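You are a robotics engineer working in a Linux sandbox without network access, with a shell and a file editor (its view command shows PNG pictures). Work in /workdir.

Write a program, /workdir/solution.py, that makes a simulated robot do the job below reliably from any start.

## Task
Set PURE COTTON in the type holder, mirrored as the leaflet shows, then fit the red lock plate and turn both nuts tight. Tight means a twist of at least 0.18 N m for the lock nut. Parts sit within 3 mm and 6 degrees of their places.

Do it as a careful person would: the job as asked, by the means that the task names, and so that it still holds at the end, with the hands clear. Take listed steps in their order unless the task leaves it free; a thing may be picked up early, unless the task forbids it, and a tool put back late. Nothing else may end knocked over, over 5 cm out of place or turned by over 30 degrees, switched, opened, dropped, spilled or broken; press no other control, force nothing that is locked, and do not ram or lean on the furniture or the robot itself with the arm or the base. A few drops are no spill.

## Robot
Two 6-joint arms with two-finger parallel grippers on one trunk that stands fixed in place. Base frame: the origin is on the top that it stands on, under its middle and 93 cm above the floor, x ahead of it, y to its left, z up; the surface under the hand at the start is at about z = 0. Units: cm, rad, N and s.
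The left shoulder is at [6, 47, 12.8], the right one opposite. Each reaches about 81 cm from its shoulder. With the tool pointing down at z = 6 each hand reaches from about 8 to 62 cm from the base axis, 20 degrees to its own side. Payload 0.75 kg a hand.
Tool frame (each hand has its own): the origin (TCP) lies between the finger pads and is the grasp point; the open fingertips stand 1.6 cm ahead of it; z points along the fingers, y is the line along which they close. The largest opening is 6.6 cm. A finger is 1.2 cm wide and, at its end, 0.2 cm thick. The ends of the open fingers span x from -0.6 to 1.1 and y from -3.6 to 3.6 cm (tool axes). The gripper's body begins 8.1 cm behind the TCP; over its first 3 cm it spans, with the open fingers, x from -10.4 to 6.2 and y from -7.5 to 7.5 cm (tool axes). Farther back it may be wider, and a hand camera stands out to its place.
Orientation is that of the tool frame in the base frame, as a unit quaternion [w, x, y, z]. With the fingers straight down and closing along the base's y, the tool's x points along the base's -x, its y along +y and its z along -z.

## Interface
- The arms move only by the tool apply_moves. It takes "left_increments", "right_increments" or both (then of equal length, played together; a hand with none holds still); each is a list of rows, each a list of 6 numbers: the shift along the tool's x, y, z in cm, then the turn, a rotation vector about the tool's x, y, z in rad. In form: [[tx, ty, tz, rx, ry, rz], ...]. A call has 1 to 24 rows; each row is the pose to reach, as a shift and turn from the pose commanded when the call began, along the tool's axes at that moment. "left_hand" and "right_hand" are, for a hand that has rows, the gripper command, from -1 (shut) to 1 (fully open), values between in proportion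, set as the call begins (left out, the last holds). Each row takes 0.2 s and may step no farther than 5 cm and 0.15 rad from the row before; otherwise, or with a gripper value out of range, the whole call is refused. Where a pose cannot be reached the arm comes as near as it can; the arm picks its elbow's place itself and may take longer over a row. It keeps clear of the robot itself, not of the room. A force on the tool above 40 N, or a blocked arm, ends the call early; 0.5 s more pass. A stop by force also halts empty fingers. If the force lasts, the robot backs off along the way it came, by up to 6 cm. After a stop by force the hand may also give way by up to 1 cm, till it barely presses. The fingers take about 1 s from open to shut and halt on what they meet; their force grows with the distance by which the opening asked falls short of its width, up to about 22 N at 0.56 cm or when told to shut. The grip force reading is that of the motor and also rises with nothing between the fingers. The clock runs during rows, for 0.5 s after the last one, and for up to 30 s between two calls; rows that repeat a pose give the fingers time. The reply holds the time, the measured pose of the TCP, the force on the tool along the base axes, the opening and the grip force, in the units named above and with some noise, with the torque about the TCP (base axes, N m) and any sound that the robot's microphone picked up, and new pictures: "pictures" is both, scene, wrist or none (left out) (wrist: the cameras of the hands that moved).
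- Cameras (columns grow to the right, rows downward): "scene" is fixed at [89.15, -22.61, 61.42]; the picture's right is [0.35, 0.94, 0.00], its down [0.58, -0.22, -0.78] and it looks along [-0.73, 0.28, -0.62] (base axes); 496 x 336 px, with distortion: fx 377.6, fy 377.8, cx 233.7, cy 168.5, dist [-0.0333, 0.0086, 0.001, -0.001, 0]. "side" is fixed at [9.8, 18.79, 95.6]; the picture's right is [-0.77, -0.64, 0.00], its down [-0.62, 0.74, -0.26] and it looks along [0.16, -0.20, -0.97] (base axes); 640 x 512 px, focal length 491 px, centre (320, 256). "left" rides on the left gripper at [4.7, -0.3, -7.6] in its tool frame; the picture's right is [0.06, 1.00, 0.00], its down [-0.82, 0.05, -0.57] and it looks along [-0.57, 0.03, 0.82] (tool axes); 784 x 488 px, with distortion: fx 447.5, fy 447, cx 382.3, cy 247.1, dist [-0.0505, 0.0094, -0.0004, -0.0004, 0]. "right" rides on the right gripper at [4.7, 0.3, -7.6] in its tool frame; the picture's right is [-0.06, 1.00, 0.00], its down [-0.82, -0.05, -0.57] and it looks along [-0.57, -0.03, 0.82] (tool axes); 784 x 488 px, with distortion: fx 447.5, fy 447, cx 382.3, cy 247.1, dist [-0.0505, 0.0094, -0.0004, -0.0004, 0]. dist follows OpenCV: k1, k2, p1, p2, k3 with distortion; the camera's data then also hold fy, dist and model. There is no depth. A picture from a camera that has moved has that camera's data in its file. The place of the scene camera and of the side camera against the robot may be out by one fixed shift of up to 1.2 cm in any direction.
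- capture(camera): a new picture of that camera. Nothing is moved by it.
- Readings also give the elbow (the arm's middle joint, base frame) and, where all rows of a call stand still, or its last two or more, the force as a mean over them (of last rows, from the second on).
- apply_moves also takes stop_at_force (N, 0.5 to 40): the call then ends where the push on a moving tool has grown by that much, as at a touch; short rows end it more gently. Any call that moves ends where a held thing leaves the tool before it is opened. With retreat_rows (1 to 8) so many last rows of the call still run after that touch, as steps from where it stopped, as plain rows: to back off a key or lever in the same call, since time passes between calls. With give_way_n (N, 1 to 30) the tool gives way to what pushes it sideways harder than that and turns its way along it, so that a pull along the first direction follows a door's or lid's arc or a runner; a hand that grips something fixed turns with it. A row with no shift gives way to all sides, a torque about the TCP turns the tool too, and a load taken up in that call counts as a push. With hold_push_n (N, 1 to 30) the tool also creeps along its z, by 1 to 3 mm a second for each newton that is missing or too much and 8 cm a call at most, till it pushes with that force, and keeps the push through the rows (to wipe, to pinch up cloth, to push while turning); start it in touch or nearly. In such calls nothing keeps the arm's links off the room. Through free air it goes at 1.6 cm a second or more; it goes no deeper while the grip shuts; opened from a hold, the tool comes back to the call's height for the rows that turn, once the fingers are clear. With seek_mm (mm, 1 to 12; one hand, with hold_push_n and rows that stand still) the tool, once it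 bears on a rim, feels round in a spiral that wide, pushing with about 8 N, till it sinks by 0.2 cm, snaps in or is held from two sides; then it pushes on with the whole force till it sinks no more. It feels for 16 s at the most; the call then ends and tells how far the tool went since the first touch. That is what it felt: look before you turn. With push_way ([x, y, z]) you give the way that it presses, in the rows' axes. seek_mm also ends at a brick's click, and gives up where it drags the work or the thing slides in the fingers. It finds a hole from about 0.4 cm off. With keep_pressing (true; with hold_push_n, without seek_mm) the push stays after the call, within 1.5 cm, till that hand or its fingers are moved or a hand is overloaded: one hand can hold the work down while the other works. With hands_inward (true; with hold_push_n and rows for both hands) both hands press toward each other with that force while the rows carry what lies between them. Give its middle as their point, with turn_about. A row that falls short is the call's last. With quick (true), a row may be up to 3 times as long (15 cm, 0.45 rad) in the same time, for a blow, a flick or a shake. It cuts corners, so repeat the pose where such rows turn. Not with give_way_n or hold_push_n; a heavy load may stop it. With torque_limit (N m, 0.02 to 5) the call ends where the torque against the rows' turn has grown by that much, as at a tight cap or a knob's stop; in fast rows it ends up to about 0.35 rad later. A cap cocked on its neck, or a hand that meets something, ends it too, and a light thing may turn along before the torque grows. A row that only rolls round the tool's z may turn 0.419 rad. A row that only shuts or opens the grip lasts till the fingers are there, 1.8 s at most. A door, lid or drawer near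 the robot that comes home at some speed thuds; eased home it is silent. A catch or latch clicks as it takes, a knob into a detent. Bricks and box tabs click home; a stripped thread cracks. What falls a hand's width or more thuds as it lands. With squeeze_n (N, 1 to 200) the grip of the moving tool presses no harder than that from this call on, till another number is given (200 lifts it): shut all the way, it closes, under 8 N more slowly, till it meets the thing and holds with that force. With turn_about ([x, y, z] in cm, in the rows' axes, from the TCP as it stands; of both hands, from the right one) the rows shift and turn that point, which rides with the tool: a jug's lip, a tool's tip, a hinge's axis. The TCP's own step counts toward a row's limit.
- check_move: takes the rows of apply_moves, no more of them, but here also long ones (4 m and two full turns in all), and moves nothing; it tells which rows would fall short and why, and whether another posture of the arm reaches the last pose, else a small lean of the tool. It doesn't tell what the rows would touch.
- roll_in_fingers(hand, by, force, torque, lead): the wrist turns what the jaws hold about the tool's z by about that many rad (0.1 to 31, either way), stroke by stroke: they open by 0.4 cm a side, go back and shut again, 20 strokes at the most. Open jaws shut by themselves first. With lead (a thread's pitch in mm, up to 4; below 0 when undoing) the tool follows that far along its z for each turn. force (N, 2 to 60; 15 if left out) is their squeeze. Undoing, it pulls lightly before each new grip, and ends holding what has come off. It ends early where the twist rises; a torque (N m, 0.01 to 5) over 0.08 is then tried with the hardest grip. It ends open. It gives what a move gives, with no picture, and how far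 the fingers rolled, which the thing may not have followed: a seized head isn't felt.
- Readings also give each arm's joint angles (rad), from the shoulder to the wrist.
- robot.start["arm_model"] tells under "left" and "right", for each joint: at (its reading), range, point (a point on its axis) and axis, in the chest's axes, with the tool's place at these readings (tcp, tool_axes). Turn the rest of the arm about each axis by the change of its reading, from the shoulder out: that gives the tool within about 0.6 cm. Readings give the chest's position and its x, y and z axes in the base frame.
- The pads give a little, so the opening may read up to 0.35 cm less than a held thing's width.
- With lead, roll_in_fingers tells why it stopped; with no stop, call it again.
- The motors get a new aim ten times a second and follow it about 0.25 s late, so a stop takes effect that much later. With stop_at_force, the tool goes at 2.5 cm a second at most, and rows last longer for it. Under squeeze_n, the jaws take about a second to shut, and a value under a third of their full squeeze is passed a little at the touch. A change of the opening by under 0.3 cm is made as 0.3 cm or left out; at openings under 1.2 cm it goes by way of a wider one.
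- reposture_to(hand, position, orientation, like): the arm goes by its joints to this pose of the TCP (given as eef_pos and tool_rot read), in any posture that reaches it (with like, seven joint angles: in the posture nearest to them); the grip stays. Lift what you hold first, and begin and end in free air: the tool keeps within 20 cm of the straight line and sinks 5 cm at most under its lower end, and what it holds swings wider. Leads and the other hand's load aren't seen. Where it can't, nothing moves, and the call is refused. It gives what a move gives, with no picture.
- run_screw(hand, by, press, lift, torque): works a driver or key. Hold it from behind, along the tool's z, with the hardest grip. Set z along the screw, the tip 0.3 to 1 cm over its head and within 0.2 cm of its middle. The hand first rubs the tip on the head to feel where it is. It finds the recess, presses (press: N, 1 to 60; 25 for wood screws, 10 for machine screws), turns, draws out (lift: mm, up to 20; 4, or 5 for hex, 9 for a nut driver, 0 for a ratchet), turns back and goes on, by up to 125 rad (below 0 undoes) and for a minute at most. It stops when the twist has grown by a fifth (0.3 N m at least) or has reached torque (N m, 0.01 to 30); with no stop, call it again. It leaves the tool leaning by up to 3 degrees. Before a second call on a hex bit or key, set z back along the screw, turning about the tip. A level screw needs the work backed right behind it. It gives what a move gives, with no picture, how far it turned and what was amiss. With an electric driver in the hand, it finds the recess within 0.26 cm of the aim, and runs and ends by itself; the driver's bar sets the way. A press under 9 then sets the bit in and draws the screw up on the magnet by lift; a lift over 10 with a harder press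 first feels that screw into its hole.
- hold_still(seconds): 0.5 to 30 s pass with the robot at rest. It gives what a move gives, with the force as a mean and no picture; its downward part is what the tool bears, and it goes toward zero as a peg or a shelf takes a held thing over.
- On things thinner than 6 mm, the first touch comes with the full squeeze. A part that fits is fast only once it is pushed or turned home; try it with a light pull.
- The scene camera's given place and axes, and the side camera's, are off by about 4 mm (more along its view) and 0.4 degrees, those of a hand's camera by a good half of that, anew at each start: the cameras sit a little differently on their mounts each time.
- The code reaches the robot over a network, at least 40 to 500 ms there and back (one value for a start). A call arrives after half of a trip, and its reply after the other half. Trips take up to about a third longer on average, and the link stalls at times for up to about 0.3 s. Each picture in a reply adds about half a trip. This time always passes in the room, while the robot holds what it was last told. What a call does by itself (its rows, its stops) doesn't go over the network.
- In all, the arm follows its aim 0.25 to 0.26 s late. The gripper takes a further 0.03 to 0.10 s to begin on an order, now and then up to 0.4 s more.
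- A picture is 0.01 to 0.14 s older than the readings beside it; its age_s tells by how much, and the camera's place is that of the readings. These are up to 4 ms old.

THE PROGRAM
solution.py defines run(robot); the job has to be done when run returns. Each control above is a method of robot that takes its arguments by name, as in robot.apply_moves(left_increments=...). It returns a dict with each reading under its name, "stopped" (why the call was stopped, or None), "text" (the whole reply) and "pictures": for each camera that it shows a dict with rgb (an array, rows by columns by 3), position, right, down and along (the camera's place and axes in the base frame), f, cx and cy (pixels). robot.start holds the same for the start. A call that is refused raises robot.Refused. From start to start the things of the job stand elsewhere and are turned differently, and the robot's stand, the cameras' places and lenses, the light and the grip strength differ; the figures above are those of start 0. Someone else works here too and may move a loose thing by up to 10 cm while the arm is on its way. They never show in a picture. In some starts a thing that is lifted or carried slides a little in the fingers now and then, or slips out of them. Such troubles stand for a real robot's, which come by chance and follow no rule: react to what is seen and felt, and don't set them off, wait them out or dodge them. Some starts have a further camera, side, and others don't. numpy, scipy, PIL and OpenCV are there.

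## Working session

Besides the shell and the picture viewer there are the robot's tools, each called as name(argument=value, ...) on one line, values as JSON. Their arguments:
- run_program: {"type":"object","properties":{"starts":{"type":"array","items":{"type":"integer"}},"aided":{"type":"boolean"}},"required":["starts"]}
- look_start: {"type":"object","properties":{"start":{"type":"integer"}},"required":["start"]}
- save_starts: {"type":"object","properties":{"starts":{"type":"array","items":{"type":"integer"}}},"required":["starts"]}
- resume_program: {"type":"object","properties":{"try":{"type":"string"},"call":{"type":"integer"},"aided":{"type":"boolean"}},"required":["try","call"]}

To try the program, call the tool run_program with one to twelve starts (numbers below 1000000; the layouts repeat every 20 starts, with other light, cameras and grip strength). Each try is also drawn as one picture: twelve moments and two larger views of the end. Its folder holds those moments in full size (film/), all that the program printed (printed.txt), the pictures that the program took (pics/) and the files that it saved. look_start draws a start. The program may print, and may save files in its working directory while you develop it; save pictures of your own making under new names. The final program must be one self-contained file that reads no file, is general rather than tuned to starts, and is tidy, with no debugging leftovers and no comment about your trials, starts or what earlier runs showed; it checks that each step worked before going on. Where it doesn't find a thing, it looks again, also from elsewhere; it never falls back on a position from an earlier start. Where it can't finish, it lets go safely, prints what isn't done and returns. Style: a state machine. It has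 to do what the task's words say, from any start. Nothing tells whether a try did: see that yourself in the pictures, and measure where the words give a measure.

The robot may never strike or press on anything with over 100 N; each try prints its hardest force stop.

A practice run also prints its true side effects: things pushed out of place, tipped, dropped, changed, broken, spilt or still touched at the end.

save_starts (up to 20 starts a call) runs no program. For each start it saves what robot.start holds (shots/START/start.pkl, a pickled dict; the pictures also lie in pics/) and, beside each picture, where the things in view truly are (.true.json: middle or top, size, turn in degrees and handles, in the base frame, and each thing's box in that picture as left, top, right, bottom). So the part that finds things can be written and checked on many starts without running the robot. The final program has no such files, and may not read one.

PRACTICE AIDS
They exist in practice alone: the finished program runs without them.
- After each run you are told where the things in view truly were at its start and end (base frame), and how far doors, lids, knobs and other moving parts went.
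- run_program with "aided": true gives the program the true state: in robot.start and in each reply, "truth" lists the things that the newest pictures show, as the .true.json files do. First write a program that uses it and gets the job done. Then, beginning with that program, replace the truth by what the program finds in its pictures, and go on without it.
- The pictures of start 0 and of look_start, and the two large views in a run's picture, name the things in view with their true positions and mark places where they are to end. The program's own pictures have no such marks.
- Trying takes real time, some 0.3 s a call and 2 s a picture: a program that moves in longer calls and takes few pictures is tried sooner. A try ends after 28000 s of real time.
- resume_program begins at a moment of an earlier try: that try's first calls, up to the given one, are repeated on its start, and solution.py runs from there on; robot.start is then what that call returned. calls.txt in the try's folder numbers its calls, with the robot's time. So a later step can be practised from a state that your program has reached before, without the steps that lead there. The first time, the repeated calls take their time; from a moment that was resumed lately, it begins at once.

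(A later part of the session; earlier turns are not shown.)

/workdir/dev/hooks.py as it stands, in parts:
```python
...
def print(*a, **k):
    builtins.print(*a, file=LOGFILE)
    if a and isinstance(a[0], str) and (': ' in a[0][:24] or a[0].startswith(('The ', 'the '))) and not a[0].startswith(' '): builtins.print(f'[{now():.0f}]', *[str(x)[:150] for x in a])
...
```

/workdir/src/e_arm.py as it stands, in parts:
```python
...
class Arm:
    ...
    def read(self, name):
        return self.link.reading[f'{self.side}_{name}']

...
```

```bash
cd /workdir/runs; for s in 349 341 343 345 346 347; do echo == $s; sed -n '/^thread_on/,$p' 048_start$s/log.txt | grep -v "look #" | cut -c1-170 | head -42; done
```

```text
== 349
thread_on t=108 cpu=9 left
         nudge miss [ 0.07 -0.01  0.53]  F [-14.  -5.  -6.] t=110
         nudge miss [ 0.   -0.03  0.02]  F [-8. -3. -4.] t=111
        steer [ 0.   -0.03  0.02]
         nudge miss [0.04 0.2  0.35]  F [1. 0. 0.] t=113
         nudge miss [ 0.04 -0.01 -0.12] trim F [-2. -1. -3.] t=114
         nudge miss [ 0.01 -0.02 -0.01] trim F [-12.  -4.  -4.] t=116
        steer [ 0.01 -0.   -0.2 ]
         nudge miss [0.04 0.1  0.45]  F [-18.  -7.  -3.] t=117
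         nudge miss [-0.05 -0.04 -0.22] trim F [17.  6.  4.] t=118
         nudge miss [-0.08  0.06  0.19]  F [-14.  -5.  -4.] t=120
        steer [-0.08  0.06  0.19]
      reply: ['the left tool went since the first touch: [-0.19, 0.26, -2.2]', 'stopped in row 3 (left hand): it sank and bears again, or is held from two sides; the comm
      FELT 130.0 stopped in row 3 (left hand): it sank and bears again, or is held from two sides; the commanded pose is now the measured one
      load 0.87 n116 vs plan [ 0.01  0.   -0.2  -0.13 -0.76 -0.17] gap 4.83
      holder 0.58 off [-0.05 -0.04 -0.03 -0.31 -0.14  0.16] at [33.55  0.62] -89.5 true [34.0, 0.6] -90.0
         nudge miss [-0.03 -0.12 -0.63]  F [24. 10. -0.] t=132
         nudge miss [-0.08 -0.07  0.38]  F [-11.  -4.  -5.] t=134
        steer [-0.08 -0.07  0.38]
      load 0.94 n116 vs plan [ 0.01  0.   -0.19 -0.22 -0.89 -0.15] gap 4.83
      holder 0.69 off [ 0.    0.03 -0.    0.26 -0.   -0.41] at [33.58  0.62] -89.9 true [33.9, 0.7] -90.0
      sink True height 1.32
release t=134 cpu=10 left
         nudge miss [-0.06 -0.04  0.66]  F [-11.  -4.  -3.] t=137
      holder 0.88 off [-0.05  0.    0.03  0.25 -0.38 -0.14] at [33.58  0.68] -90.1 true [33.9, 0.7] -90.0
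      place lock plate 0.91 n160 off [ 0.02 -0.02  0.01 -0.    0.01 -0.31]
check_holder t=138 cpu=10 left
      holder 0.88 off [ 0.08 -0.07  0.01  0.36 -0.25 -0.03] at [33.51  0.6 ] -90.1 true [33.9, 0.7] -90.0
      holder 0.89 off [-0.04  0.07  0.07  0.25 -0.21  0.09] at [33.58  0.64] -90.0 true [33.9, 0.7] -90.0
      place lock plate 0.91 n178 off [ 0.03 -0.04  0.   -0.01  0.01 -0.26]
finish t=144 cpu=10 left
The type is set, the plate is fitted and both nuts are tight.
== 341
thread_on t=125 cpu=10 right
         nudge miss [ 0.15 -0.02  0.01] trim F [ 4. -4. -2.] t=127
         nudge miss [-0.08 -0.01 -0.1 ] trim F [-11.   9.   2.] t=128
         nudge miss [ 0.03 -0.05 -0.14] trim F [-6.  4. -0.] t=130
         nudge miss [ 0.04  0.02 -0.06] trim F [-12.  11.   0.] t=131
         nudge miss [ 0.01  0.05 -0.02] trim F [-4.  4. -2.] t=132
        steer [ 0.01  0.06 -0.26]
         nudge miss [-0.02  0.01  0.22]  F [-9.  7.  4.] t=134
         nudge miss [-0.07 -0.01  0.88]  F [-1.  3.  9.] t=136
         nudge miss [-0.12  0.03  0.85]  F [ 8. -6. 10.] t=137
        steer [-0.12  0.03  0.85]
      load 0.87 n107 vs plan [ 0.   -0.12  0.17 -0.67 -0.46  0.23] gap 4.83
      holder 0.73 off [-0.02  0.02  0.04  0.47  0.04  0.09] at [34.48  1.04] -89.3 true [34.0, 0.6] -90.0
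      sink False height 1.87
      reply: ['the right tool went since the first touch: [-0.12, -0.4, -2.1]', 'stopped in row 3 (right hand): it sank and bears again, or is held from two sides; the co
      FELT 145.6 stopped in row 3 (right hand): it sank and bears again, or is held from two sides; the commanded pose is now the measured one
      load 0.86 n107 vs plan [ 0.01 -0.12  0.21 -1.02 -0.68  0.26] gap 4.83
      holder 0.67 off [-0.04 -0.06  0.07 -0.48  0.08  0.2 ] at [34.42  1.08] -89.1 true [34.0, 0.6] -90.0
         nudge miss [ 0.1  -0.12 -0.52]  F [ 11. -11.  -4.] t=148
         nudge miss [ 0.11 -0.05 -0.52]  F [-11.   9.   1.] t=149
        steer [ 0.11 -0.05 -0.52]
      load 0.87 n109 vs plan [ 0.01 -0.11  0.2  -1.16 -0.91  0.26] gap 4.83
      holder 0.70 off [ 0.07  0.01  0.02  0.37 -0.03 -0.42] at [34.43  1.01] -89.5 true [34.0, 0.6] -90.0
      sink True height 0.81
release t=149 cpu=11 right
         nudge miss [ 0.02 -0.15 -0.33]  F [-10.   8.   0.] t=152
      holder 0.86 off [-0.03 -0.04  0.05  0.23 -0.19  0.04] at [34.39  1.04] -89.5 true [34.0, 0.6] -90.0
      place lock plate 0.86 n140 off [ 0.02  0.03  0.    0.01 -0.    0.22]
check_holder t=154 cpu=11 right
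      holder 0.90 off [-0.04  0.14  0.07  0.1   0.05 -0.02] at [34.53  1.08] -89.5 true [34.0, 0.6] -90.0
      holder 0.83 off [ 0.02 -0.04  0.07 -0.22 -0.03 -0.01] at [34.49  1.06] -89.5 true [34.0, 0.6] -90.0
      place lock plate 0.75 n205 off [0.01 0.03 0.   0.   0.02 0.02]
finish t=160 cpu=11 right
The type is set, the plate is fitted and both nuts are tight.
== 343
thread_on t=131 cpu=9 left
         nudge miss [-0.    0.07 -0.  ] trim F [-1.  2. -0.] t=133
         nudge miss [ 0.03 -0.01 -0.11] trim F [-1.  3. -1.] t=135
        steer [ 0.06 -0.01  0.1 ]
         nudge miss [0.03 0.07 0.21]  F [-3. 10.  6.] t=137
         nudge miss [-0.17  0.2   0.73]  F [-3.  7.  3.] t=139
         nudge miss [-0.15  0.01 -0.29]  F [-4.  7.  1.] t=141
        steer [-0.15  0.01 -0.29]
      load 0.87 n116 vs plan [ 0.01  0.02  0.15 -1.35 -0.75 -0.07] gap 4.83
      holder 0.84 off [-0.09 -0.05 -0.05  0.36 -0.01 -0.8 ] at [32.43  5.72] -177.4 true [32.7, 6.1] -177.0
      sink True height 0.75
release t=141 cpu=9 left
         nudge miss [ 0.06 -0.16 -0.64]  F [-3.  9.  1.] t=145
      holder 0.86 off [ 0.03 -0.13 -0.02 -0.37  0.23  0.26] at [32.39  5.85] -177.2 true [32.7, 6.1] -177.0
      place lock plate 0.87 n131 off [ 0.01  0.02  0.01 -0.04  0.   -0.03]
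check_holder t=147 cpu=9 left
      holder 0.87 off [ 0.09  0.03  0.08 -0.04  0.12 -0.35] at [32.31  5.82] -177.5 true [32.7, 6.1] -177.0
      holder 0.86 off [-0.12 -0.05 -0.01 -0.31  0.33  0.2 ] at [32.42  5.88] -177.3 true [32.7, 6.1] -177.0
      place lock plate 0.88 n202 off [ 0.03  0.    0.   -0.02  0.03  0.03]
finish t=155 cpu=10 left
The type is set, the plate is fitted and both nuts are tight.
== 345
thread_on t=128 cpu=10 right
         nudge miss [0.07 0.04 0.01] trim F [ 6. -2. -2.] t=130
        steer [0.06 0.04 0.2 ]
         nudge miss [-0.15 -0.02  0.02]  F [-3.  1.  1.] t=132
         nudge miss [-0.35  0.07  0.78]  F [-2.  1.  9.] t=134
         nudge miss [-0.33  0.09  0.73]  F [ 3. -3. 13.] t=136
        steer [-0.33  0.09  0.73]
      load 0.93 n115 vs plan [-0.    0.03  0.3  -1.27 -0.29 -0.07] gap 4.82
      holder 0.66 off [-0.02  0.02  0.04  0.13  0.06  0.04] at [28.44 -4.02] -89.7 true [29.0, -4.4] -90.0
      sink False height 1.81
      reply: ['the right tool went since the first touch: [0.02, -0.65, -2.06]', 'stopped in row 3 (right hand): it sank and bears again, or is held from two sides; the c
      FELT 146.0 stopped in row 3 (right hand): it sank and bears again, or is held from two sides; the commanded pose is now the measured one
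      load 0.85 n115 vs plan [-0.    0.05  0.32 -1.04 -0.5  -0.  ] gap 4.82
      holder 0.61 off [ 0.43 -0.03  0.01  0.21  0.07 -0.25] at [28.42 -4.45] -89.9 true [28.9, -4.7] -90.0
         nudge miss [ 0.2  -0.15 -0.96]  F [-6.  2. -2.] t=148
         nudge miss [ 0.25 -0.16 -0.77]  F [-2.  1. -4.] t=150
        steer [ 0.25 -0.16 -0.77]
      load 0.83 n116 vs plan [-0.    0.08  0.31 -1.21 -0.62 -0.03] gap 4.82
      holder 0.56 off [ 0.17 -0.14 -0.05 -0.03 -0.02 -0.22] at [28.28 -4.62] -90.2 true [28.9, -4.8] -90.0
      sink True height 0.57
release t=150 cpu=10 right
         nudge miss [ 0.03  0.05 -0.  ]  F [-7.  3. -0.] t=154
      holder 0.89 off [-0.06  0.05  0.05 -0.21  0.21  0.01] at [28.33 -4.56] -90.2 true [28.9, -4.7] -90.0
      place lock plate 0.90 n97 off [ 0.04 -0.02 -0.   -0.03  0.01  0.1 ]
check_holder t=155 cpu=10 right
      holder 0.93 off [-0.06 -0.01 -0.03  0.02  0.09  0.02] at [28.32 -4.5 ] -90.1 true [28.9, -4.7] -90.0
      holder 0.89 off [ 0.09  0.09 -0.04 -0.17  0.1  -0.  ] at [28.41 -4.59] -90.1 true [28.9, -4.7] -90.0
      place lock plate 0.87 n205 off [ 0.02 -0.02  0.   -0.01  0.03  0.12]
finish t=162 cpu=11 right
The type is set, the plate is fitted and both nuts are tight.
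== 346
thread_on t=169 cpu=14 right
         nudge miss [0.11 0.   0.  ] trim F [ 8. -9. -2.] t=171
         nudge miss [-0.07  0.02  0.08] trim F [-3.  4.  1.] t=172
        steer [-0.07  0.06  0.14]
         nudge miss [ 0.02 -0.01  0.15]  F [-7.  6.  3.] t=174
         nudge miss [ 0.03 -0.05  0.79]  F [ 9. -8. 10.] t=176
         nudge miss [-0.18 -0.01  0.42]  F [-12.  16.  14.] t=178
        steer [-0.18 -0.01  0.42]
      load 0.32 n162 vs plan [ 0.09 -0.34  0.44 -0.39 -1.67 -1.36] gap 4.96
thread_on: the lock plate cannot be made out between the fingers
recover t=178 cpu=14 right
         nudge miss [ 0.15  0.11 -1.74]  F [-1.  0. -3.] t=182
choose_for_load t=182 cpu=14 right
put_aside t=182 cpu=15 right
      load 0.47 n158 vs plan [-0.04  0.26  0.52  0.83 -0.19 -1.28] gap 4.96
         nudge miss [-0.04  0.02 -0.2 ]  F [-16.  17.   1.] t=189
        steer [-0.04  0.02 -0.2 ]
         nudge miss [-0.14  0.07  0.71]  F [ 1. -1.  0.] t=191
         nudge miss [0.03 0.06 0.62]  F [-7.  8.  7.] t=193
         nudge miss [-0.16  0.14  0.64]  F [ 21. -22.   1.] t=194
        steer [-0.16  0.14  0.64]
         nudge miss [ 0.09 -0.29 -1.4 ]  F [-4.  5. -2.] t=198
approach t=198 cpu=15 right
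   right lock plate@[51.84  4.77  1.74]y174t0 -> place tooltilt 40 open 6.6 cost 4.7
      searched 0.93 n136 moved [0.03 0.   0.   0.1  0.01 0.14]
      confirm lock plate@[51.81  4.77  1.75]y174t0
go_down t=201 cpu=16 right
         nudge miss [0.04 0.11 0.31]  F [ 5. -8. -1.] t=203
         nudge miss [ 0.01 -0.09 -0.35]  F [  9. -10.  -2.] t=205
        steer [ 0.01 -0.09 -0.35]
         nudge miss [-0.1  -0.07  0.37]  F [ 7. -7. -0.] t=207
         nudge miss [-0.25  0.15  0.68]  F [ 13. -12.  -0.] t=209
         nudge miss [ 0.07 -0.09  0.03]  F [ 19. -19.  -1.] t=210
        steer [ 0.07 -0.09  0.03]
pick t=210 cpu=16 right
         shut gap 4.83 gf 27.3
         nudge miss [ 0.21 -0.06 -1.78]  F [-19.  19.  -1.] t=214
set_part t=214 cpu=16 right
      load 0.92 n150 vs plan [ 0.01 -0.13  0.06 -0.21 -0.35 -0.52] gap 4.83
      holder 0.77 off [-0.05 -0.08 -0.07 -0.01 -0.11  0.02] at [38.85 -6.37] -96.1 true [39.1, -6.1] -96.0
         nudge miss [ 0.02 -0.09 -0.05]  F [-8. 10.  1.] t=221
        steer [ 0.02 -0.09 -0.05]
== 347
thread_on t=135 cpu=12 right
         nudge miss [-0.08 -0.1  -0.4 ]  F [-6.  5. -2.] t=137
         nudge miss [-0.03 -0.1   0.04]  F [-1.  1. -3.] t=139
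         nudge miss [-0.02 -0.08  0.03] trim F [-4.  3. -1.] t=140
         nudge miss [-0.03 -0.05  0.02] trim F [-6.  3. -1.] t=141
         nudge miss [-0.    0.02 -0.01] trim F [-1.  0. -2.] t=143
        steer [-0.    0.01  0.  ]
         nudge miss [-0.01  0.18  0.37]  F [-3.  2. -0.] t=144
         nudge miss [-0.    0.14 -0.06] trim F [-2.  1. -2.] t=146
         nudge miss [ 0.08 -0.04  0.01] trim F [ 6. -5. -3.] t=147
        steer [ 0.07 -0.02  0.07]
         nudge miss [-0.01 -0.01  0.13]  F [ 2. -0.  1.] t=149
         nudge miss [-0.1  -0.05  0.79]  F [-4.  5. 14.] t=150
         nudge miss [-0.07 -0.02  0.72]  F [-1.  3. 19.] t=152
        steer [-0.07 -0.02  0.72]
      load 0.90 n112 vs plan [ 0.01  0.02  0.09 -0.87 -0.1   0.07] gap 4.82
      holder 0.78 off [ 0.   -0.11  0.03 -0.24  0.02  0.1 ] at [29.2  -4.37] -90.1 true [29.0, -4.4] -90.0
      sink False height 1.76
      reply: ['the right tool went since the first touch: [0.19, 0.07, -2.06]', 'stopped in row 3 (right hand): it sank and bears again, or is held from two sides; the co
      FELT 159.8 stopped in row 3 (right hand): it sank and bears again, or is held from two sides; the commanded pose is now the measured one
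      load 0.87 n112 vs plan [ 0.01  0.01  0.1  -1.3  -0.49  0.05] gap 4.82
      holder 0.80 off [-0.08 -0.02  0.09 -0.25  0.15  0.18] at [29.18 -4.29] -89.9 true [29.0, -4.4] -90.0
         nudge miss [ 0.14 -0.22 -1.01]  F [-1. -0. -4.] t=162
         nudge miss [ 0.18 -0.28 -0.57]  F [-2.  1. -3.] t=164
        steer [ 0.18 -0.28 -0.57]
      load 0.89 n112 vs plan [ 0.01  0.03  0.1  -1.46 -0.45  0.06] gap 4.82
      holder 0.68 off [ 0.04 -0.1  -0.05  0.45 -0.1  -0.51] at [29.08 -4.33] -90.4 true [28.9, -4.6] -91.0
      sink True height 0.84
release t=164 cpu=12 right
         nudge miss [ 0.24  0.1  -0.21]  F [ 4. -4. -5.] t=168
      holder 0.84 off [ 0.21  0.04 -0.03  0.21 -0.51 -0.49] at [29.12 -4.54] -90.9 true [28.9, -4.6] -91.0
      place lock plate 0.88 n159 off [ 0.01 -0.04  0.01 -0.    0.    0.89]
check_holder t=170 cpu=12 right
      holder 0.91 off [ 0.01 -0.07 -0.05 -0.01 -0.08  0.17] at [29.05 -4.55] -90.8 true [28.9, -4.6] -91.0
      holder 0.89 off [ 0.    0.   -0.06 -0.31 -0.08 -0.08] at [29.05 -4.55] -90.8 true [28.9, -4.6] -91.0
      place lock plate 0.83 n205 off [ 0.04 -0.04  0.   -0.03  0.03  0.69]
finish t=175 cpu=13 right
The type is set, the plate is fitted and both nuts are tight.
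```

```bash
cd /workdir/runs; sed -n '/^set_part/,$p' 048_start340/log.txt | cut -c1-200 | head -130
```

```text
set_part t=108 cpu=9 left
   look #23 left t=112
      load 0.91 n119 vs plan [-0.01 -0.03 -0.16 -0.81 -0.13  0.23] gap 4.82
      holder 0.71 off [ 0.06 -0.16 -0.06  0.11 -0.18 -0.02] at [26.64 -6.42] 83.2 true [26.1, -6.6] 83.0
         nudge miss [ 0.11  0.12 -0.23]  F [ 0.  1. -2.] t=114
        steer [ 0.11  0.12 -0.23]
   look #24 left t=114
      load 0.90 n120 vs plan [-0.   -0.03 -0.16 -0.82 -0.14  0.29] gap 4.82
      holder 0.64 off [-0.03  0.1   0.07 -0.05  0.12  0.16] at [26.54 -6.43] 83.4 true [26.1, -6.6] 83.0
      MISAIM [ 0.14 -0.15  0.4 ]
thread_on t=114 cpu=9 left
         nudge miss [ 0.06  0.01 -0.  ] trim F [ 7.  3. -4.] t=116
        steer [0.03 0.01 0.1 ]
         nudge miss [-0.03  0.01  0.04]  F [ 2.  1. -2.] t=118
         nudge miss [-0.17  0.11 -0.05]  F [-2. -1. -1.] t=119
         nudge miss [-0.17  0.    0.  ] trim F [-5. -1. -0.] t=121
        steer [-0.17  0.11 -0.05]
   look #25 left t=121
      load 0.89 n119 vs plan [-0.01 -0.03 -0.16 -0.48 -0.29  0.29] gap 4.82
      holder 0.45 off [ 0.03 -0.1  -0.07  0.11 -0.13 -0.21] at [26.64 -6.42] 83.2 true [26.1, -6.6] 83.0
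thread_on: the holder is not where it was
recover t=121 cpu=9 left
         nudge miss [ 0.27  0.11 -0.5 ]  F [ 7.  3. -6.] t=125
find_holder t=125 cpu=9 left
   look #26 left t=128
   look #27 left t=131
      load 0.94 n120 vs plan [-0.   -0.03 -0.15 -0.45 -0.17  0.27] gap 4.82
      holder 0.00 off [-0.  0. -0. -0. -0. -0.] at [38.5 10. ] 87.0 true [26.1, -6.6] 83.0
      holder 0.00 off [ 0. -0. -0.  0.  0. -0.] at [38.5 10. ] -93.0 true [26.1, -6.6] 83.0
   look #28 left t=134
   look #29 left t=138
   look #30 left t=142
   look #31 left t=145
      load 0.90 n120 vs plan [-0.   -0.03 -0.15 -0.44 -0.26  0.31] gap 4.82
      holder 0.40 off [-0.44 -0.01 -0.02 -0.01  0.08  2.04] at [25.41  0.34] 113.0 true [26.1, -6.6] 83.0
      holder 0.39 off [ 0.83  0.03 -0.04  0.02 -0.15  0.98] at [25.58 -0.01] -68.0 true [26.1, -6.6] 83.0
   look #32 left t=148
   look #33 left t=152
      load 0.91 n119 vs plan [-0.01 -0.03 -0.16 -0.52 -0.2   0.23] gap 4.82
      holder 0.72 off [ 0.34  0.13 -0.1   0.34  0.12 -0.52] at [26.66 -6.4 ] 83.5 true [26.1, -6.6] 83.0
      holder 0.57 off [ 0.33 -0.14 -0.06 -0.16  0.03 -0.12] at [26.58 -7.07] -96.1 true [26.1, -6.6] 83.0
choose_for_load t=152 cpu=13 left
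set_part t=152 cpu=13 left
   look #34 left t=155
      load 0.90 n120 vs plan [ 0.   -0.    0.    0.01  0.04  0.01] gap 4.82
      holder 0.64 off [ 0.03  0.05 -0.06 -0.01 -0.17 -0.12] at [26.71 -6.38] 83.4 true [26.1, -6.6] 83.0
         nudge miss [ 0.06 -0.08  0.17]  F [ 1.  0. -2.] t=158
        steer [ 0.06 -0.08  0.17]
   look #35 left t=158
      load 0.90 n120 vs plan [ 0.   -0.    0.    0.01  0.05  0.02] gap 4.82
      holder 0.68 off [-0.01  0.14  0.06 -0.26  0.04 -0.04] at [26.58 -6.37] 83.4 true [26.1, -6.6] 83.0
thread_on t=158 cpu=14 left
         nudge miss [ 0.13 -0.08 -0.13]  F [-4. -2. -1.] t=160
         nudge miss [0.02 0.02 0.05] trim F [ 2.  2. -2.] t=161
        steer [ 0.02  0.02 -0.09]
         nudge miss [-0.03 -0.13  0.05]  F [-9. -4.  1.] t=163
         nudge miss [-0.09  0.05  0.05]  F [ 9.  4. -4.] t=164
        steer [-0.09  0.05  0.05]
   look #36 left t=164
      load 0.88 n120 vs plan [ 0.   -0.    0.   -0.   -0.02  0.03] gap 4.82
      holder 0.47 off [ 0.03 -0.07 -0.07  0.12 -0.16 -0.35] at [26.64 -6.35] 83.0 true [26.1, -6.6] 83.0
thread_on: the holder is not where it was
recover t=164 cpu=14 left
         nudge miss [-0.03  0.03 -0.35]  F [ 3.  1. -4.] t=168
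find_holder t=168 cpu=14 left
   look #37 left t=171
   look #38 left t=174
      load 0.89 n119 vs plan [-0.   -0.   -0.    0.01 -0.03 -0.04] gap 4.82
      holder 0.42 off [ -0.42   1.79  -0.17   0.08  -0.43 -12.01] at [41.03  4.89] 102.0 true [26.1, -6.6] 83.0
      holder 0.63 off [  0.27  -2.36  -0.2   -0.17   0.35 -12.11] at [40.46  4.8 ] -78.1 true [26.1, -6.6] 83.0
choose_for_load t=174 cpu=15 left
put_aside t=174 cpu=15 left
   look #39 left t=179
      load 0.90 n120 vs plan [-0.   -0.    0.01 -0.01  0.11  0.  ] gap 4.82
         nudge miss [0.55 0.27 2.07]  F [-4. -1. 15.] t=182
         nudge miss [0.57 0.37 1.94]  F [-3.  1. 21.] t=184
        steer [0.57 0.37 1.94]
      reply: ['stops so far: 1, the hardest at 64 N', 'stopped in row 8 (left hand): the force on the tool passed its limit at 64 N (the readings are from after the stop); the commanded pose is now th
put_aside: the left arm was stopped: stopped in row 8 (left hand): the force on the tool passed its limit at 64 N (the readings are from after the stop); the commanded pose is now the measured one
recover t=186 cpu=16 left
      reply: ['stops so far: 1, the hardest at 64 N']
      reply: ['stops so far: 1, the hardest at 64 N']
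      reply: ['stops so far: 1, the hardest at 64 N']
         nudge miss [-0.31 -0.27 -1.74]  F [ 8.  2. -0.] t=191
begin_survey t=191 cpu=16 left
survey t=191 cpu=16 left
      reply: ['stops so far: 1, the hardest at 64 N']
   look #40 left t=194
      reply: ['stops so far: 1, the hardest at 64 N']
   look #41 left t=198
      reply: ['stops so far: 1, the hardest at 64 N']
   look #42 left t=201
      reply: ['stops so far: 1, the hardest at 64 N']
   look #43 left t=204
      reply: ['stops so far: 1, the hardest at 64 N']
   look #44 left t=207
      reply: ['stops so far: 1, the hardest at 64 N']
   look #45 left t=211
      reply: ['stops so far: 1, the hardest at 64 N']
   look #46 left t=214
      reply: ['stops so far: 1, the hardest at 64 N']
survey t=218 cpu=17 right
      reply: ['stops so far: 1, the hardest at 64 N']
   look #47 right t=222
      reply: ['stops so far: 1, the hardest at 64 N']
   look #48 right t=225
      reply: ['stops so far: 1, the hardest at 64 N']
   look #49 right t=230
      reply: ['stops so far: 1, the hardest at 64 N']
   look #50 right t=234
   mat [33.  -4.5] 0.0 parts 19
      C@[17.8  -0.72  2.26]y150t0
      N@[34.7   8.01  2.27]y24t0
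      lock nut@[45.64 -8.69  1.79]y0t0
      P@[43.74 15.03  2.26]y-12t0
      ?type@[52.3   9.75  1.07]y0t0
      ?type@[50.98 21.77  1.07]y0t0
      T@[27.73 14.7   2.25]y131t0
      ?type@[ 23.76 -33.02   1.07]y0t0
      ?type@[ 43.47 -32.91   1.07]y0t0
      E@[ 37.09 -11.86   2.26]y-56t0
      O@[ 39.29 -24.97   2.23]y29t0
      T@[ 47.16 -23.18   2.25]y114t0
      ?type@[ 41.12 -34.78   1.07]y0t0
      lock nut@[ 32.9  -22.89   1.8 ]y-0t0
      O@[21.44 13.58  2.29]y-5t0
      ?type@[20.51 21.03  1.07]y0t0
      diamond@[35.16  2.77  2.29]y118t0
      U@[35.77 -7.62  2.25]y150t0
      ?lock plate@[26.37  3.36  1.57]y0t0
```

```bash
cd /workdir/runs; sed -n '/^set_part/,$p' 048_start342/log.txt | grep -v "look #\|^      [A-Za-z? ]*@" | cut -c1-170 | head -190; python3 - <<'EOF'
import glob,re,numpy as np,collections
D=collections.defaultdict(list)
for f in sorted(glob.glob('/workdir/runs/0[234]*/log.txt')):
    L=open(f).read().split('\n'); kind=None; st=''; n=0
    if sum(l.startswith('release') for l in L)<12: continue
    for l in L:
        if l and not l.startswith(' '): st=l.split()[0]; n=0
        m=re.match(r'   (left|right) (.*)@.*-> place',l)
        if m: kind=m[2] if 'lock' in m[2] else 'type'
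        m=re.match(r'\s+holder (\d\.\d\d)',l)
        if m: n+=1; D[st,kind if st in('set_part','release') else '',min(n,3) if st=='set_part' else 0].append(float(m[1]))
for k,v in sorted(D.items()): print(k,len(v),np.percentile(v,(0,1,5,25,50)).round(2))
EOF
```

```text
set_part t=110 cpu=9 left
      load 0.93 n114 vs plan [-0.01 -0.04 -0.03  0.21  0.07 -0.04] gap 4.84
      holder 0.71 off [ 0.09 -0.04 -0.08  0.11 -0.27  0.1 ] at [21.54  0.6 ] 98.5 true [21.8, 0.4] 98.0
         nudge miss [ 0.05 -0.05 -0.09]  F [-5. -2.  1.] t=119
        steer [ 0.05 -0.05 -0.09]
      load 0.93 n114 vs plan [-0.01 -0.04 -0.03  0.2   0.14 -0.09] gap 4.84
      holder 0.73 off [-0.1   0.01  0.16 -0.27  0.32 -0.09] at [21.55  0.5 ] 98.4 true [21.8, 0.4] 98.0
      MISAIM [0.25 0.09 0.4 ]
thread_on t=119 cpu=9 left
         nudge miss [ 0.01 -0.01 -0.  ] trim F [ 6.  2. -4.] t=121
        steer [ 0.01 -0.01  0.15]
         nudge miss [-0.01 -0.    0.13]  F [-6. -1.  1.] t=122
         nudge miss [-0.21 -0.13  0.51]  F [-3. -1.  3.] t=124
         nudge miss [-0.11 -0.02 -0.21]  F [ 1.  1. -4.] t=125
        steer [-0.11 -0.02 -0.21]
      load 0.89 n114 vs plan [-0.01 -0.03  0.02  0.64 -0.52 -0.03] gap 4.84
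      holder 0.45 off [ 0.06 -0.03  0.05 -0.08  0.12 -0.52] at [21.57  0.57] 97.9 true [21.8, 0.5] 98.0
thread_on: the holder is not where it was
recover t=125 cpu=10 left
         nudge miss [ 0.21  0.03 -0.75]  F [-5. -0. -2.] t=129
find_holder t=129 cpu=10 left
      reply: ['heard: thud', 'stopped in row 14 (left hand): the held thing left the tool; the commanded pose is now the measured one']
find_holder: the lock plate slipped out of the left hand
recover t=137 cpu=10 left
begin_survey t=140 cpu=10 left
find_holder t=140 cpu=10 left
      holder 0.93 off [-0.5   0.07 -0.08 -0.29  0.02  2.67] at [21.48  0.74] 98.7 true [21.8, 0.5] 98.0
      holder 0.48 off [-0.34 -0.11 -0.03  0.08 -0.16  2.57] at [21.35  1.57] -81.4 true [21.8, 0.5] 98.0
survey t=146 cpu=12 left
survey t=178 cpu=13 right
   mat [37.25  0.5 ] 0.0 parts 19
inspect t=188 cpu=16 right
   ?lock plate@[27.72  8.81  1.57]y0t0
      identify 0.77 lock plate@[28.11  8.18  3.08]y114t20
approach t=201 cpu=22 right
   right lock plate@[28.11  8.18  3.08]y114t20 -> aside [33.25  2.    1.12] tilt 0 tooltilt 10 open 6.6 cost 2.9
      searched 0.87 n124 moved [-0.13  0.01  0.11  0.79  0.34 -0.08]
go_down t=209 cpu=23 right
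         nudge miss [ 0.09 -0.11  0.5 ]  F [-18.  10.  -5.] t=212
         nudge miss [ 0.05  0.03 -0.56]  F [13. -6.  1.] t=213
         nudge miss [ 0.05  0.03 -0.35]  F [18. -8.  1.] t=215
        steer [ 0.05  0.03 -0.35]
         nudge miss [-0.13  0.01  0.3 ]  F [ 4. -3.  1.] t=217
         nudge miss [-0.05 -0.06  0.29]  F [-16.   9.  -4.] t=218
         nudge miss [ 0.07 -0.1   0.13]  F [-8.  4. -3.] t=219
        steer [ 0.07 -0.1   0.13]
pick t=219 cpu=23 right
         shut gap 4.84 gf 19.4
         nudge miss [-0.05  0.02 -0.44]  F [ 2. -2. -2.] t=223
put_aside t=223 cpu=23 right
      load 0.84 n119 vs plan [-0.02  0.05 -0.07  0.22  0.08 -0.14] gap 4.84
         nudge miss [-0.09 -0.02  0.01]  F [ 3. -1. -1.] t=228
        steer [-0.09 -0.02  0.01]
         nudge miss [-0.1   0.02  0.07]  F [-4.  3. -1.] t=229
        steer [-0.1   0.02  0.07]
         nudge miss [-0.05  0.13 -0.24]  F [-0.  0. -2.] t=232
approach t=232 cpu=24 right
   right lock plate@[33.2   3.37  1.57]y94t0 -> place tooltilt 0 open 6.6 cost 0.7
      searched 0.91 n106 moved [-0.   -0.01  0.    0.27  0.1  -0.02]
go_down t=235 cpu=24 right
         nudge miss [ 0.18 -0.04  0.1 ]  F [ 15. -11.   2.] t=238
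         nudge miss [0.02 0.08 0.23]  F [-3.  3. -2.] t=239
        steer [0.02 0.08 0.23]
         nudge miss [-0.11 -0.01  0.3 ]  F [-14.  10.  -3.] t=241
         nudge miss [ 0.07 -0.15  0.1 ]  F [12. -9.  1.] t=242
        steer [ 0.07 -0.15  0.1 ]
pick t=242 cpu=24 right
         shut gap 4.84 gf 20.3
         nudge miss [-0.07 -0.   -0.53]  F [ 15. -12.   1.] t=246
set_part t=246 cpu=24 right
      load 0.87 n109 vs plan [-0.02  0.13  0.    0.08  0.33 -0.09] gap 4.84
      holder 0.67 off [ 0.03 -0.13 -0.08  0.19 -0.24 -0.23] at [21.54  0.83] 98.5 true [21.8, 0.5] 98.0
         nudge miss [-0.07  0.02 -0.35]  F [15. -7.  2.] t=251
        steer [-0.07  0.02 -0.35]
      load 0.89 n109 vs plan [-0.02  0.13  0.01  0.1   0.58 -0.19] gap 4.84
      holder 0.52 off [ 0.    0.02  0.01 -0.02  0.    0.08] at [21.52  0.82] 98.5 true [21.8, 0.5] 98.0
      MISAIM [-0.21  0.07  0.4 ]
thread_on t=251 cpu=24 right
         nudge miss [-0.08 -0.   -0.27] trim F [ 9. -4. -2.] t=252
         nudge miss [-0.11  0.06 -0.26]  F [11. -5.  0.] t=254
         nudge miss [-0.05 -0.01 -0.11]  F [15. -7.  1.] t=255
        steer [-0.05 -0.01 -0.11]
         nudge miss [-0.02  0.07  0.18]  F [-2.  2. -2.] t=257
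         nudge miss [ 0.05 -0.01  0.3 ]  F [ 3. -1. -0.] t=258
         nudge miss [0.06 0.06 0.15]  F [-12.   6.  -7.] t=260
        steer [0.06 0.06 0.15]
      load 0.86 n109 vs plan [-0.02  0.14  0.01  0.05  0.57 -0.2 ] gap 4.84
      holder 0.40 off [ 0.   -0.01  0.01 -0.03 -0.01  0.09] at [21.53  0.83] 98.6 true [21.8, 0.5] 98.0
thread_on: the holder is not where it was
recover t=260 cpu=25 right
         nudge miss [-0.05 -0.   -0.15]  F [-3.  0. -3.] t=263
find_holder t=263 cpu=25 right
      load 0.90 n109 vs plan [-0.02  0.13  0.01  0.04  0.49 -0.18] gap 4.84
      holder 0.10 off [-0.   -0.27  0.01 -0.16 -0.   -0.43] at [ 41.27 -11.5 ] 89.6 true [21.8, 0.5] 98.0
      holder 0.35 off [ 0.04 -0.01  0.01  0.01 -0.02 -3.42] at [ 40.99 -11.54] -93.4 true [21.8, 0.5] 98.0
      reply: ['heard: thud', 'stopped in row 4 (right hand): the held thing left the tool; the commanded pose is now the measured one']
find_holder: the lock plate slipped out of the right hand
recover t=287 cpu=28 right
begin_survey t=290 cpu=28 right
find_holder t=290 cpu=28 right
      holder 0.82 off [ 0.39 -0.3  -0.01 -0.27 -0.16 -0.19] at [21.48  0.69] 98.8 true [21.8, 0.5] 98.0
      holder 0.53 off [-0.41  0.28 -0.18  0.21  0.32 -0.3 ] at [21.47  0.7 ] -81.3 true [21.8, 0.5] 98.0
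survey t=295 cpu=29 right
survey t=321 cpu=31 left
   mat [37.5   0.75] 0.0 parts 18
approach t=342 cpu=34 left
   left lock plate@[30.1   4.06  1.56]y1t0 -> place tooltilt 10 open 6.6 cost 2.1
      searched 0.95 n113 moved [ 0.    0.03  0.04  0.16 -0.05  0.02]
go_down t=347 cpu=35 left
         nudge miss [-0.05 -0.07 -0.06]  F [-7. -2. -0.] t=349
         nudge miss [0.06 0.02 0.15]  F [-3. -1.  1.] t=351
        steer [0.06 0.02 0.15]
         nudge miss [-0.05  0.09  0.13]  F [-1. -1.  0.] t=353
        steer [-0.05  0.09  0.13]
pick t=353 cpu=35 left
         shut gap 4.84 gf 19.8
         nudge miss [-0.02 -0.1  -0.35]  F [-6. -4. -1.] t=356
set_part t=356 cpu=35 left
      load 0.91 n117 vs plan [-0.01  0.07 -0.46  1.08  0.02  0.08] gap 4.84
      holder 0.80 off [ 0.04 -0.16 -0.04 -0.11 -0.12  0.47] at [21.59  0.7 ] 99.2 true [21.8, 0.5] 98.0
      reply: ['stopped in row 1 (left hand): the held thing left the tool; the commanded pose is now the measured one']
set_part: the lock plate slipped out of the left hand
recover t=362 cpu=35 left
begin_survey t=365 cpu=35 left
survey t=365 cpu=35 left
survey t=403 cpu=37 right
   mat [37.25  0.5 ] 0.0 parts 20
inspect t=427 cpu=40 right
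   ?lock plate@[19.59  6.75  0.45]y0t0
      identify 0.72 lock plate@[20.54  6.4   3.96]y98t34
      identify 0.80 lock plate@[20.59  6.41  4.07]y98t33
begin_survey t=448 cpu=56 right
survey t=448 cpu=56 right
survey t=495 cpu=58 left
   mat [37.5   0.75] 0.0 parts 21
inspect t=505 cpu=61 left
   ?lock plate@[20.18  6.57  0.45]y0t0
      identify 0.78 lock plate@[20.56  6.32  4.06]y97t32
begin_survey t=515 cpu=67 left
survey t=515 cpu=67 left
survey t=556 cpu=69 right
   mat [37.25  0.75] 0.0 parts 20
inspect t=578 cpu=72 right
   ?lock plate@[19.84  7.57  0.45]y0t0
      identify 0.83 lock plate@[20.49  6.28  4.21]y97t32
begin_survey t=593 cpu=79 left
survey t=593 cpu=79 left
survey t=635 cpu=81 right
   mat [37.5   0.75] 0.0 parts 21
inspect t=650 cpu=84 right
   ?lock plate@[22.91  6.94  1.57]y0t0
      identify 0.74 lock plate@[20.61  6.34  4.03]y98t32
      identify 0.77 lock plate@[20.58  6.35  4.08]y98t32
begin_survey t=679 cpu=99 left
survey t=679 cpu=99 left
survey t=728 cpu=101 right
   mat [37.5  0.5] 0.0 parts 21
inspect t=751 cpu=104 right
   ?lock plate@[21.11  5.99  1.57]y0t0
      identify 0.77 lock plate@[20.66  6.34  4.2 ]y97t33
begin_survey t=762 cpu=111 right
finish t=762 cpu=111 right
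Not done: the lock plate is not in its place.
('calibrate', '', 0) 440 [0.7  0.73 0.78 0.83 0.87]
('check_holder', '', 0) 255 [0.72 0.73 0.76 0.8  0.83]
('find_holder', '', 0) 92 [0.4  0.41 0.45 0.53 0.62]
('reach_nut', '', 0) 85 [0.64 0.69 0.74 0.79 0.82]
('release', 'lock nut', 0) 90 [0.6  0.7  0.73 0.78 0.81]
('release', 'lock plate', 0) 42 [0.74 0.75 0.76 0.82 0.84]
('release', 'type', 0) 529 [0.67 0.75 0.78 0.82 0.85]
('run_nut_down', '', 0) 670 [0.59 0.64 0.7  0.78 0.81]
('set_part', 'lock nut', 1) 91 [0.69 0.71 0.73 0.79 0.83]
('set_part', 'lock nut', 2) 91 [0.65 0.65 0.7  0.78 0.82]
('set_part', 'lock nut', 3) 91 [0.65 0.67 0.7  0.79 0.82]
('set_part', 'lock plate', 1) 53 [0.67 0.7  0.73 0.79 0.84]
('set_part', 'lock plate', 2) 53 [0.73 0.74 0.77 0.8  0.84]
('set_part', 'lock plate', 3) 47 [0.68 0.68 0.69 0.76 0.79]
('set_part', 'type', 1) 534 [0.7  0.74 0.78 0.83 0.86]
('set_part', 'type', 2) 533 [0.58 0.69 0.76 0.82 0.85]
('set_part', 'type', 3) 530 [0.56 0.67 0.74 0.8  0.82]
('tighten_nut', '', 0) 185 [0.66 0.69 0.74 0.78 0.81]
```

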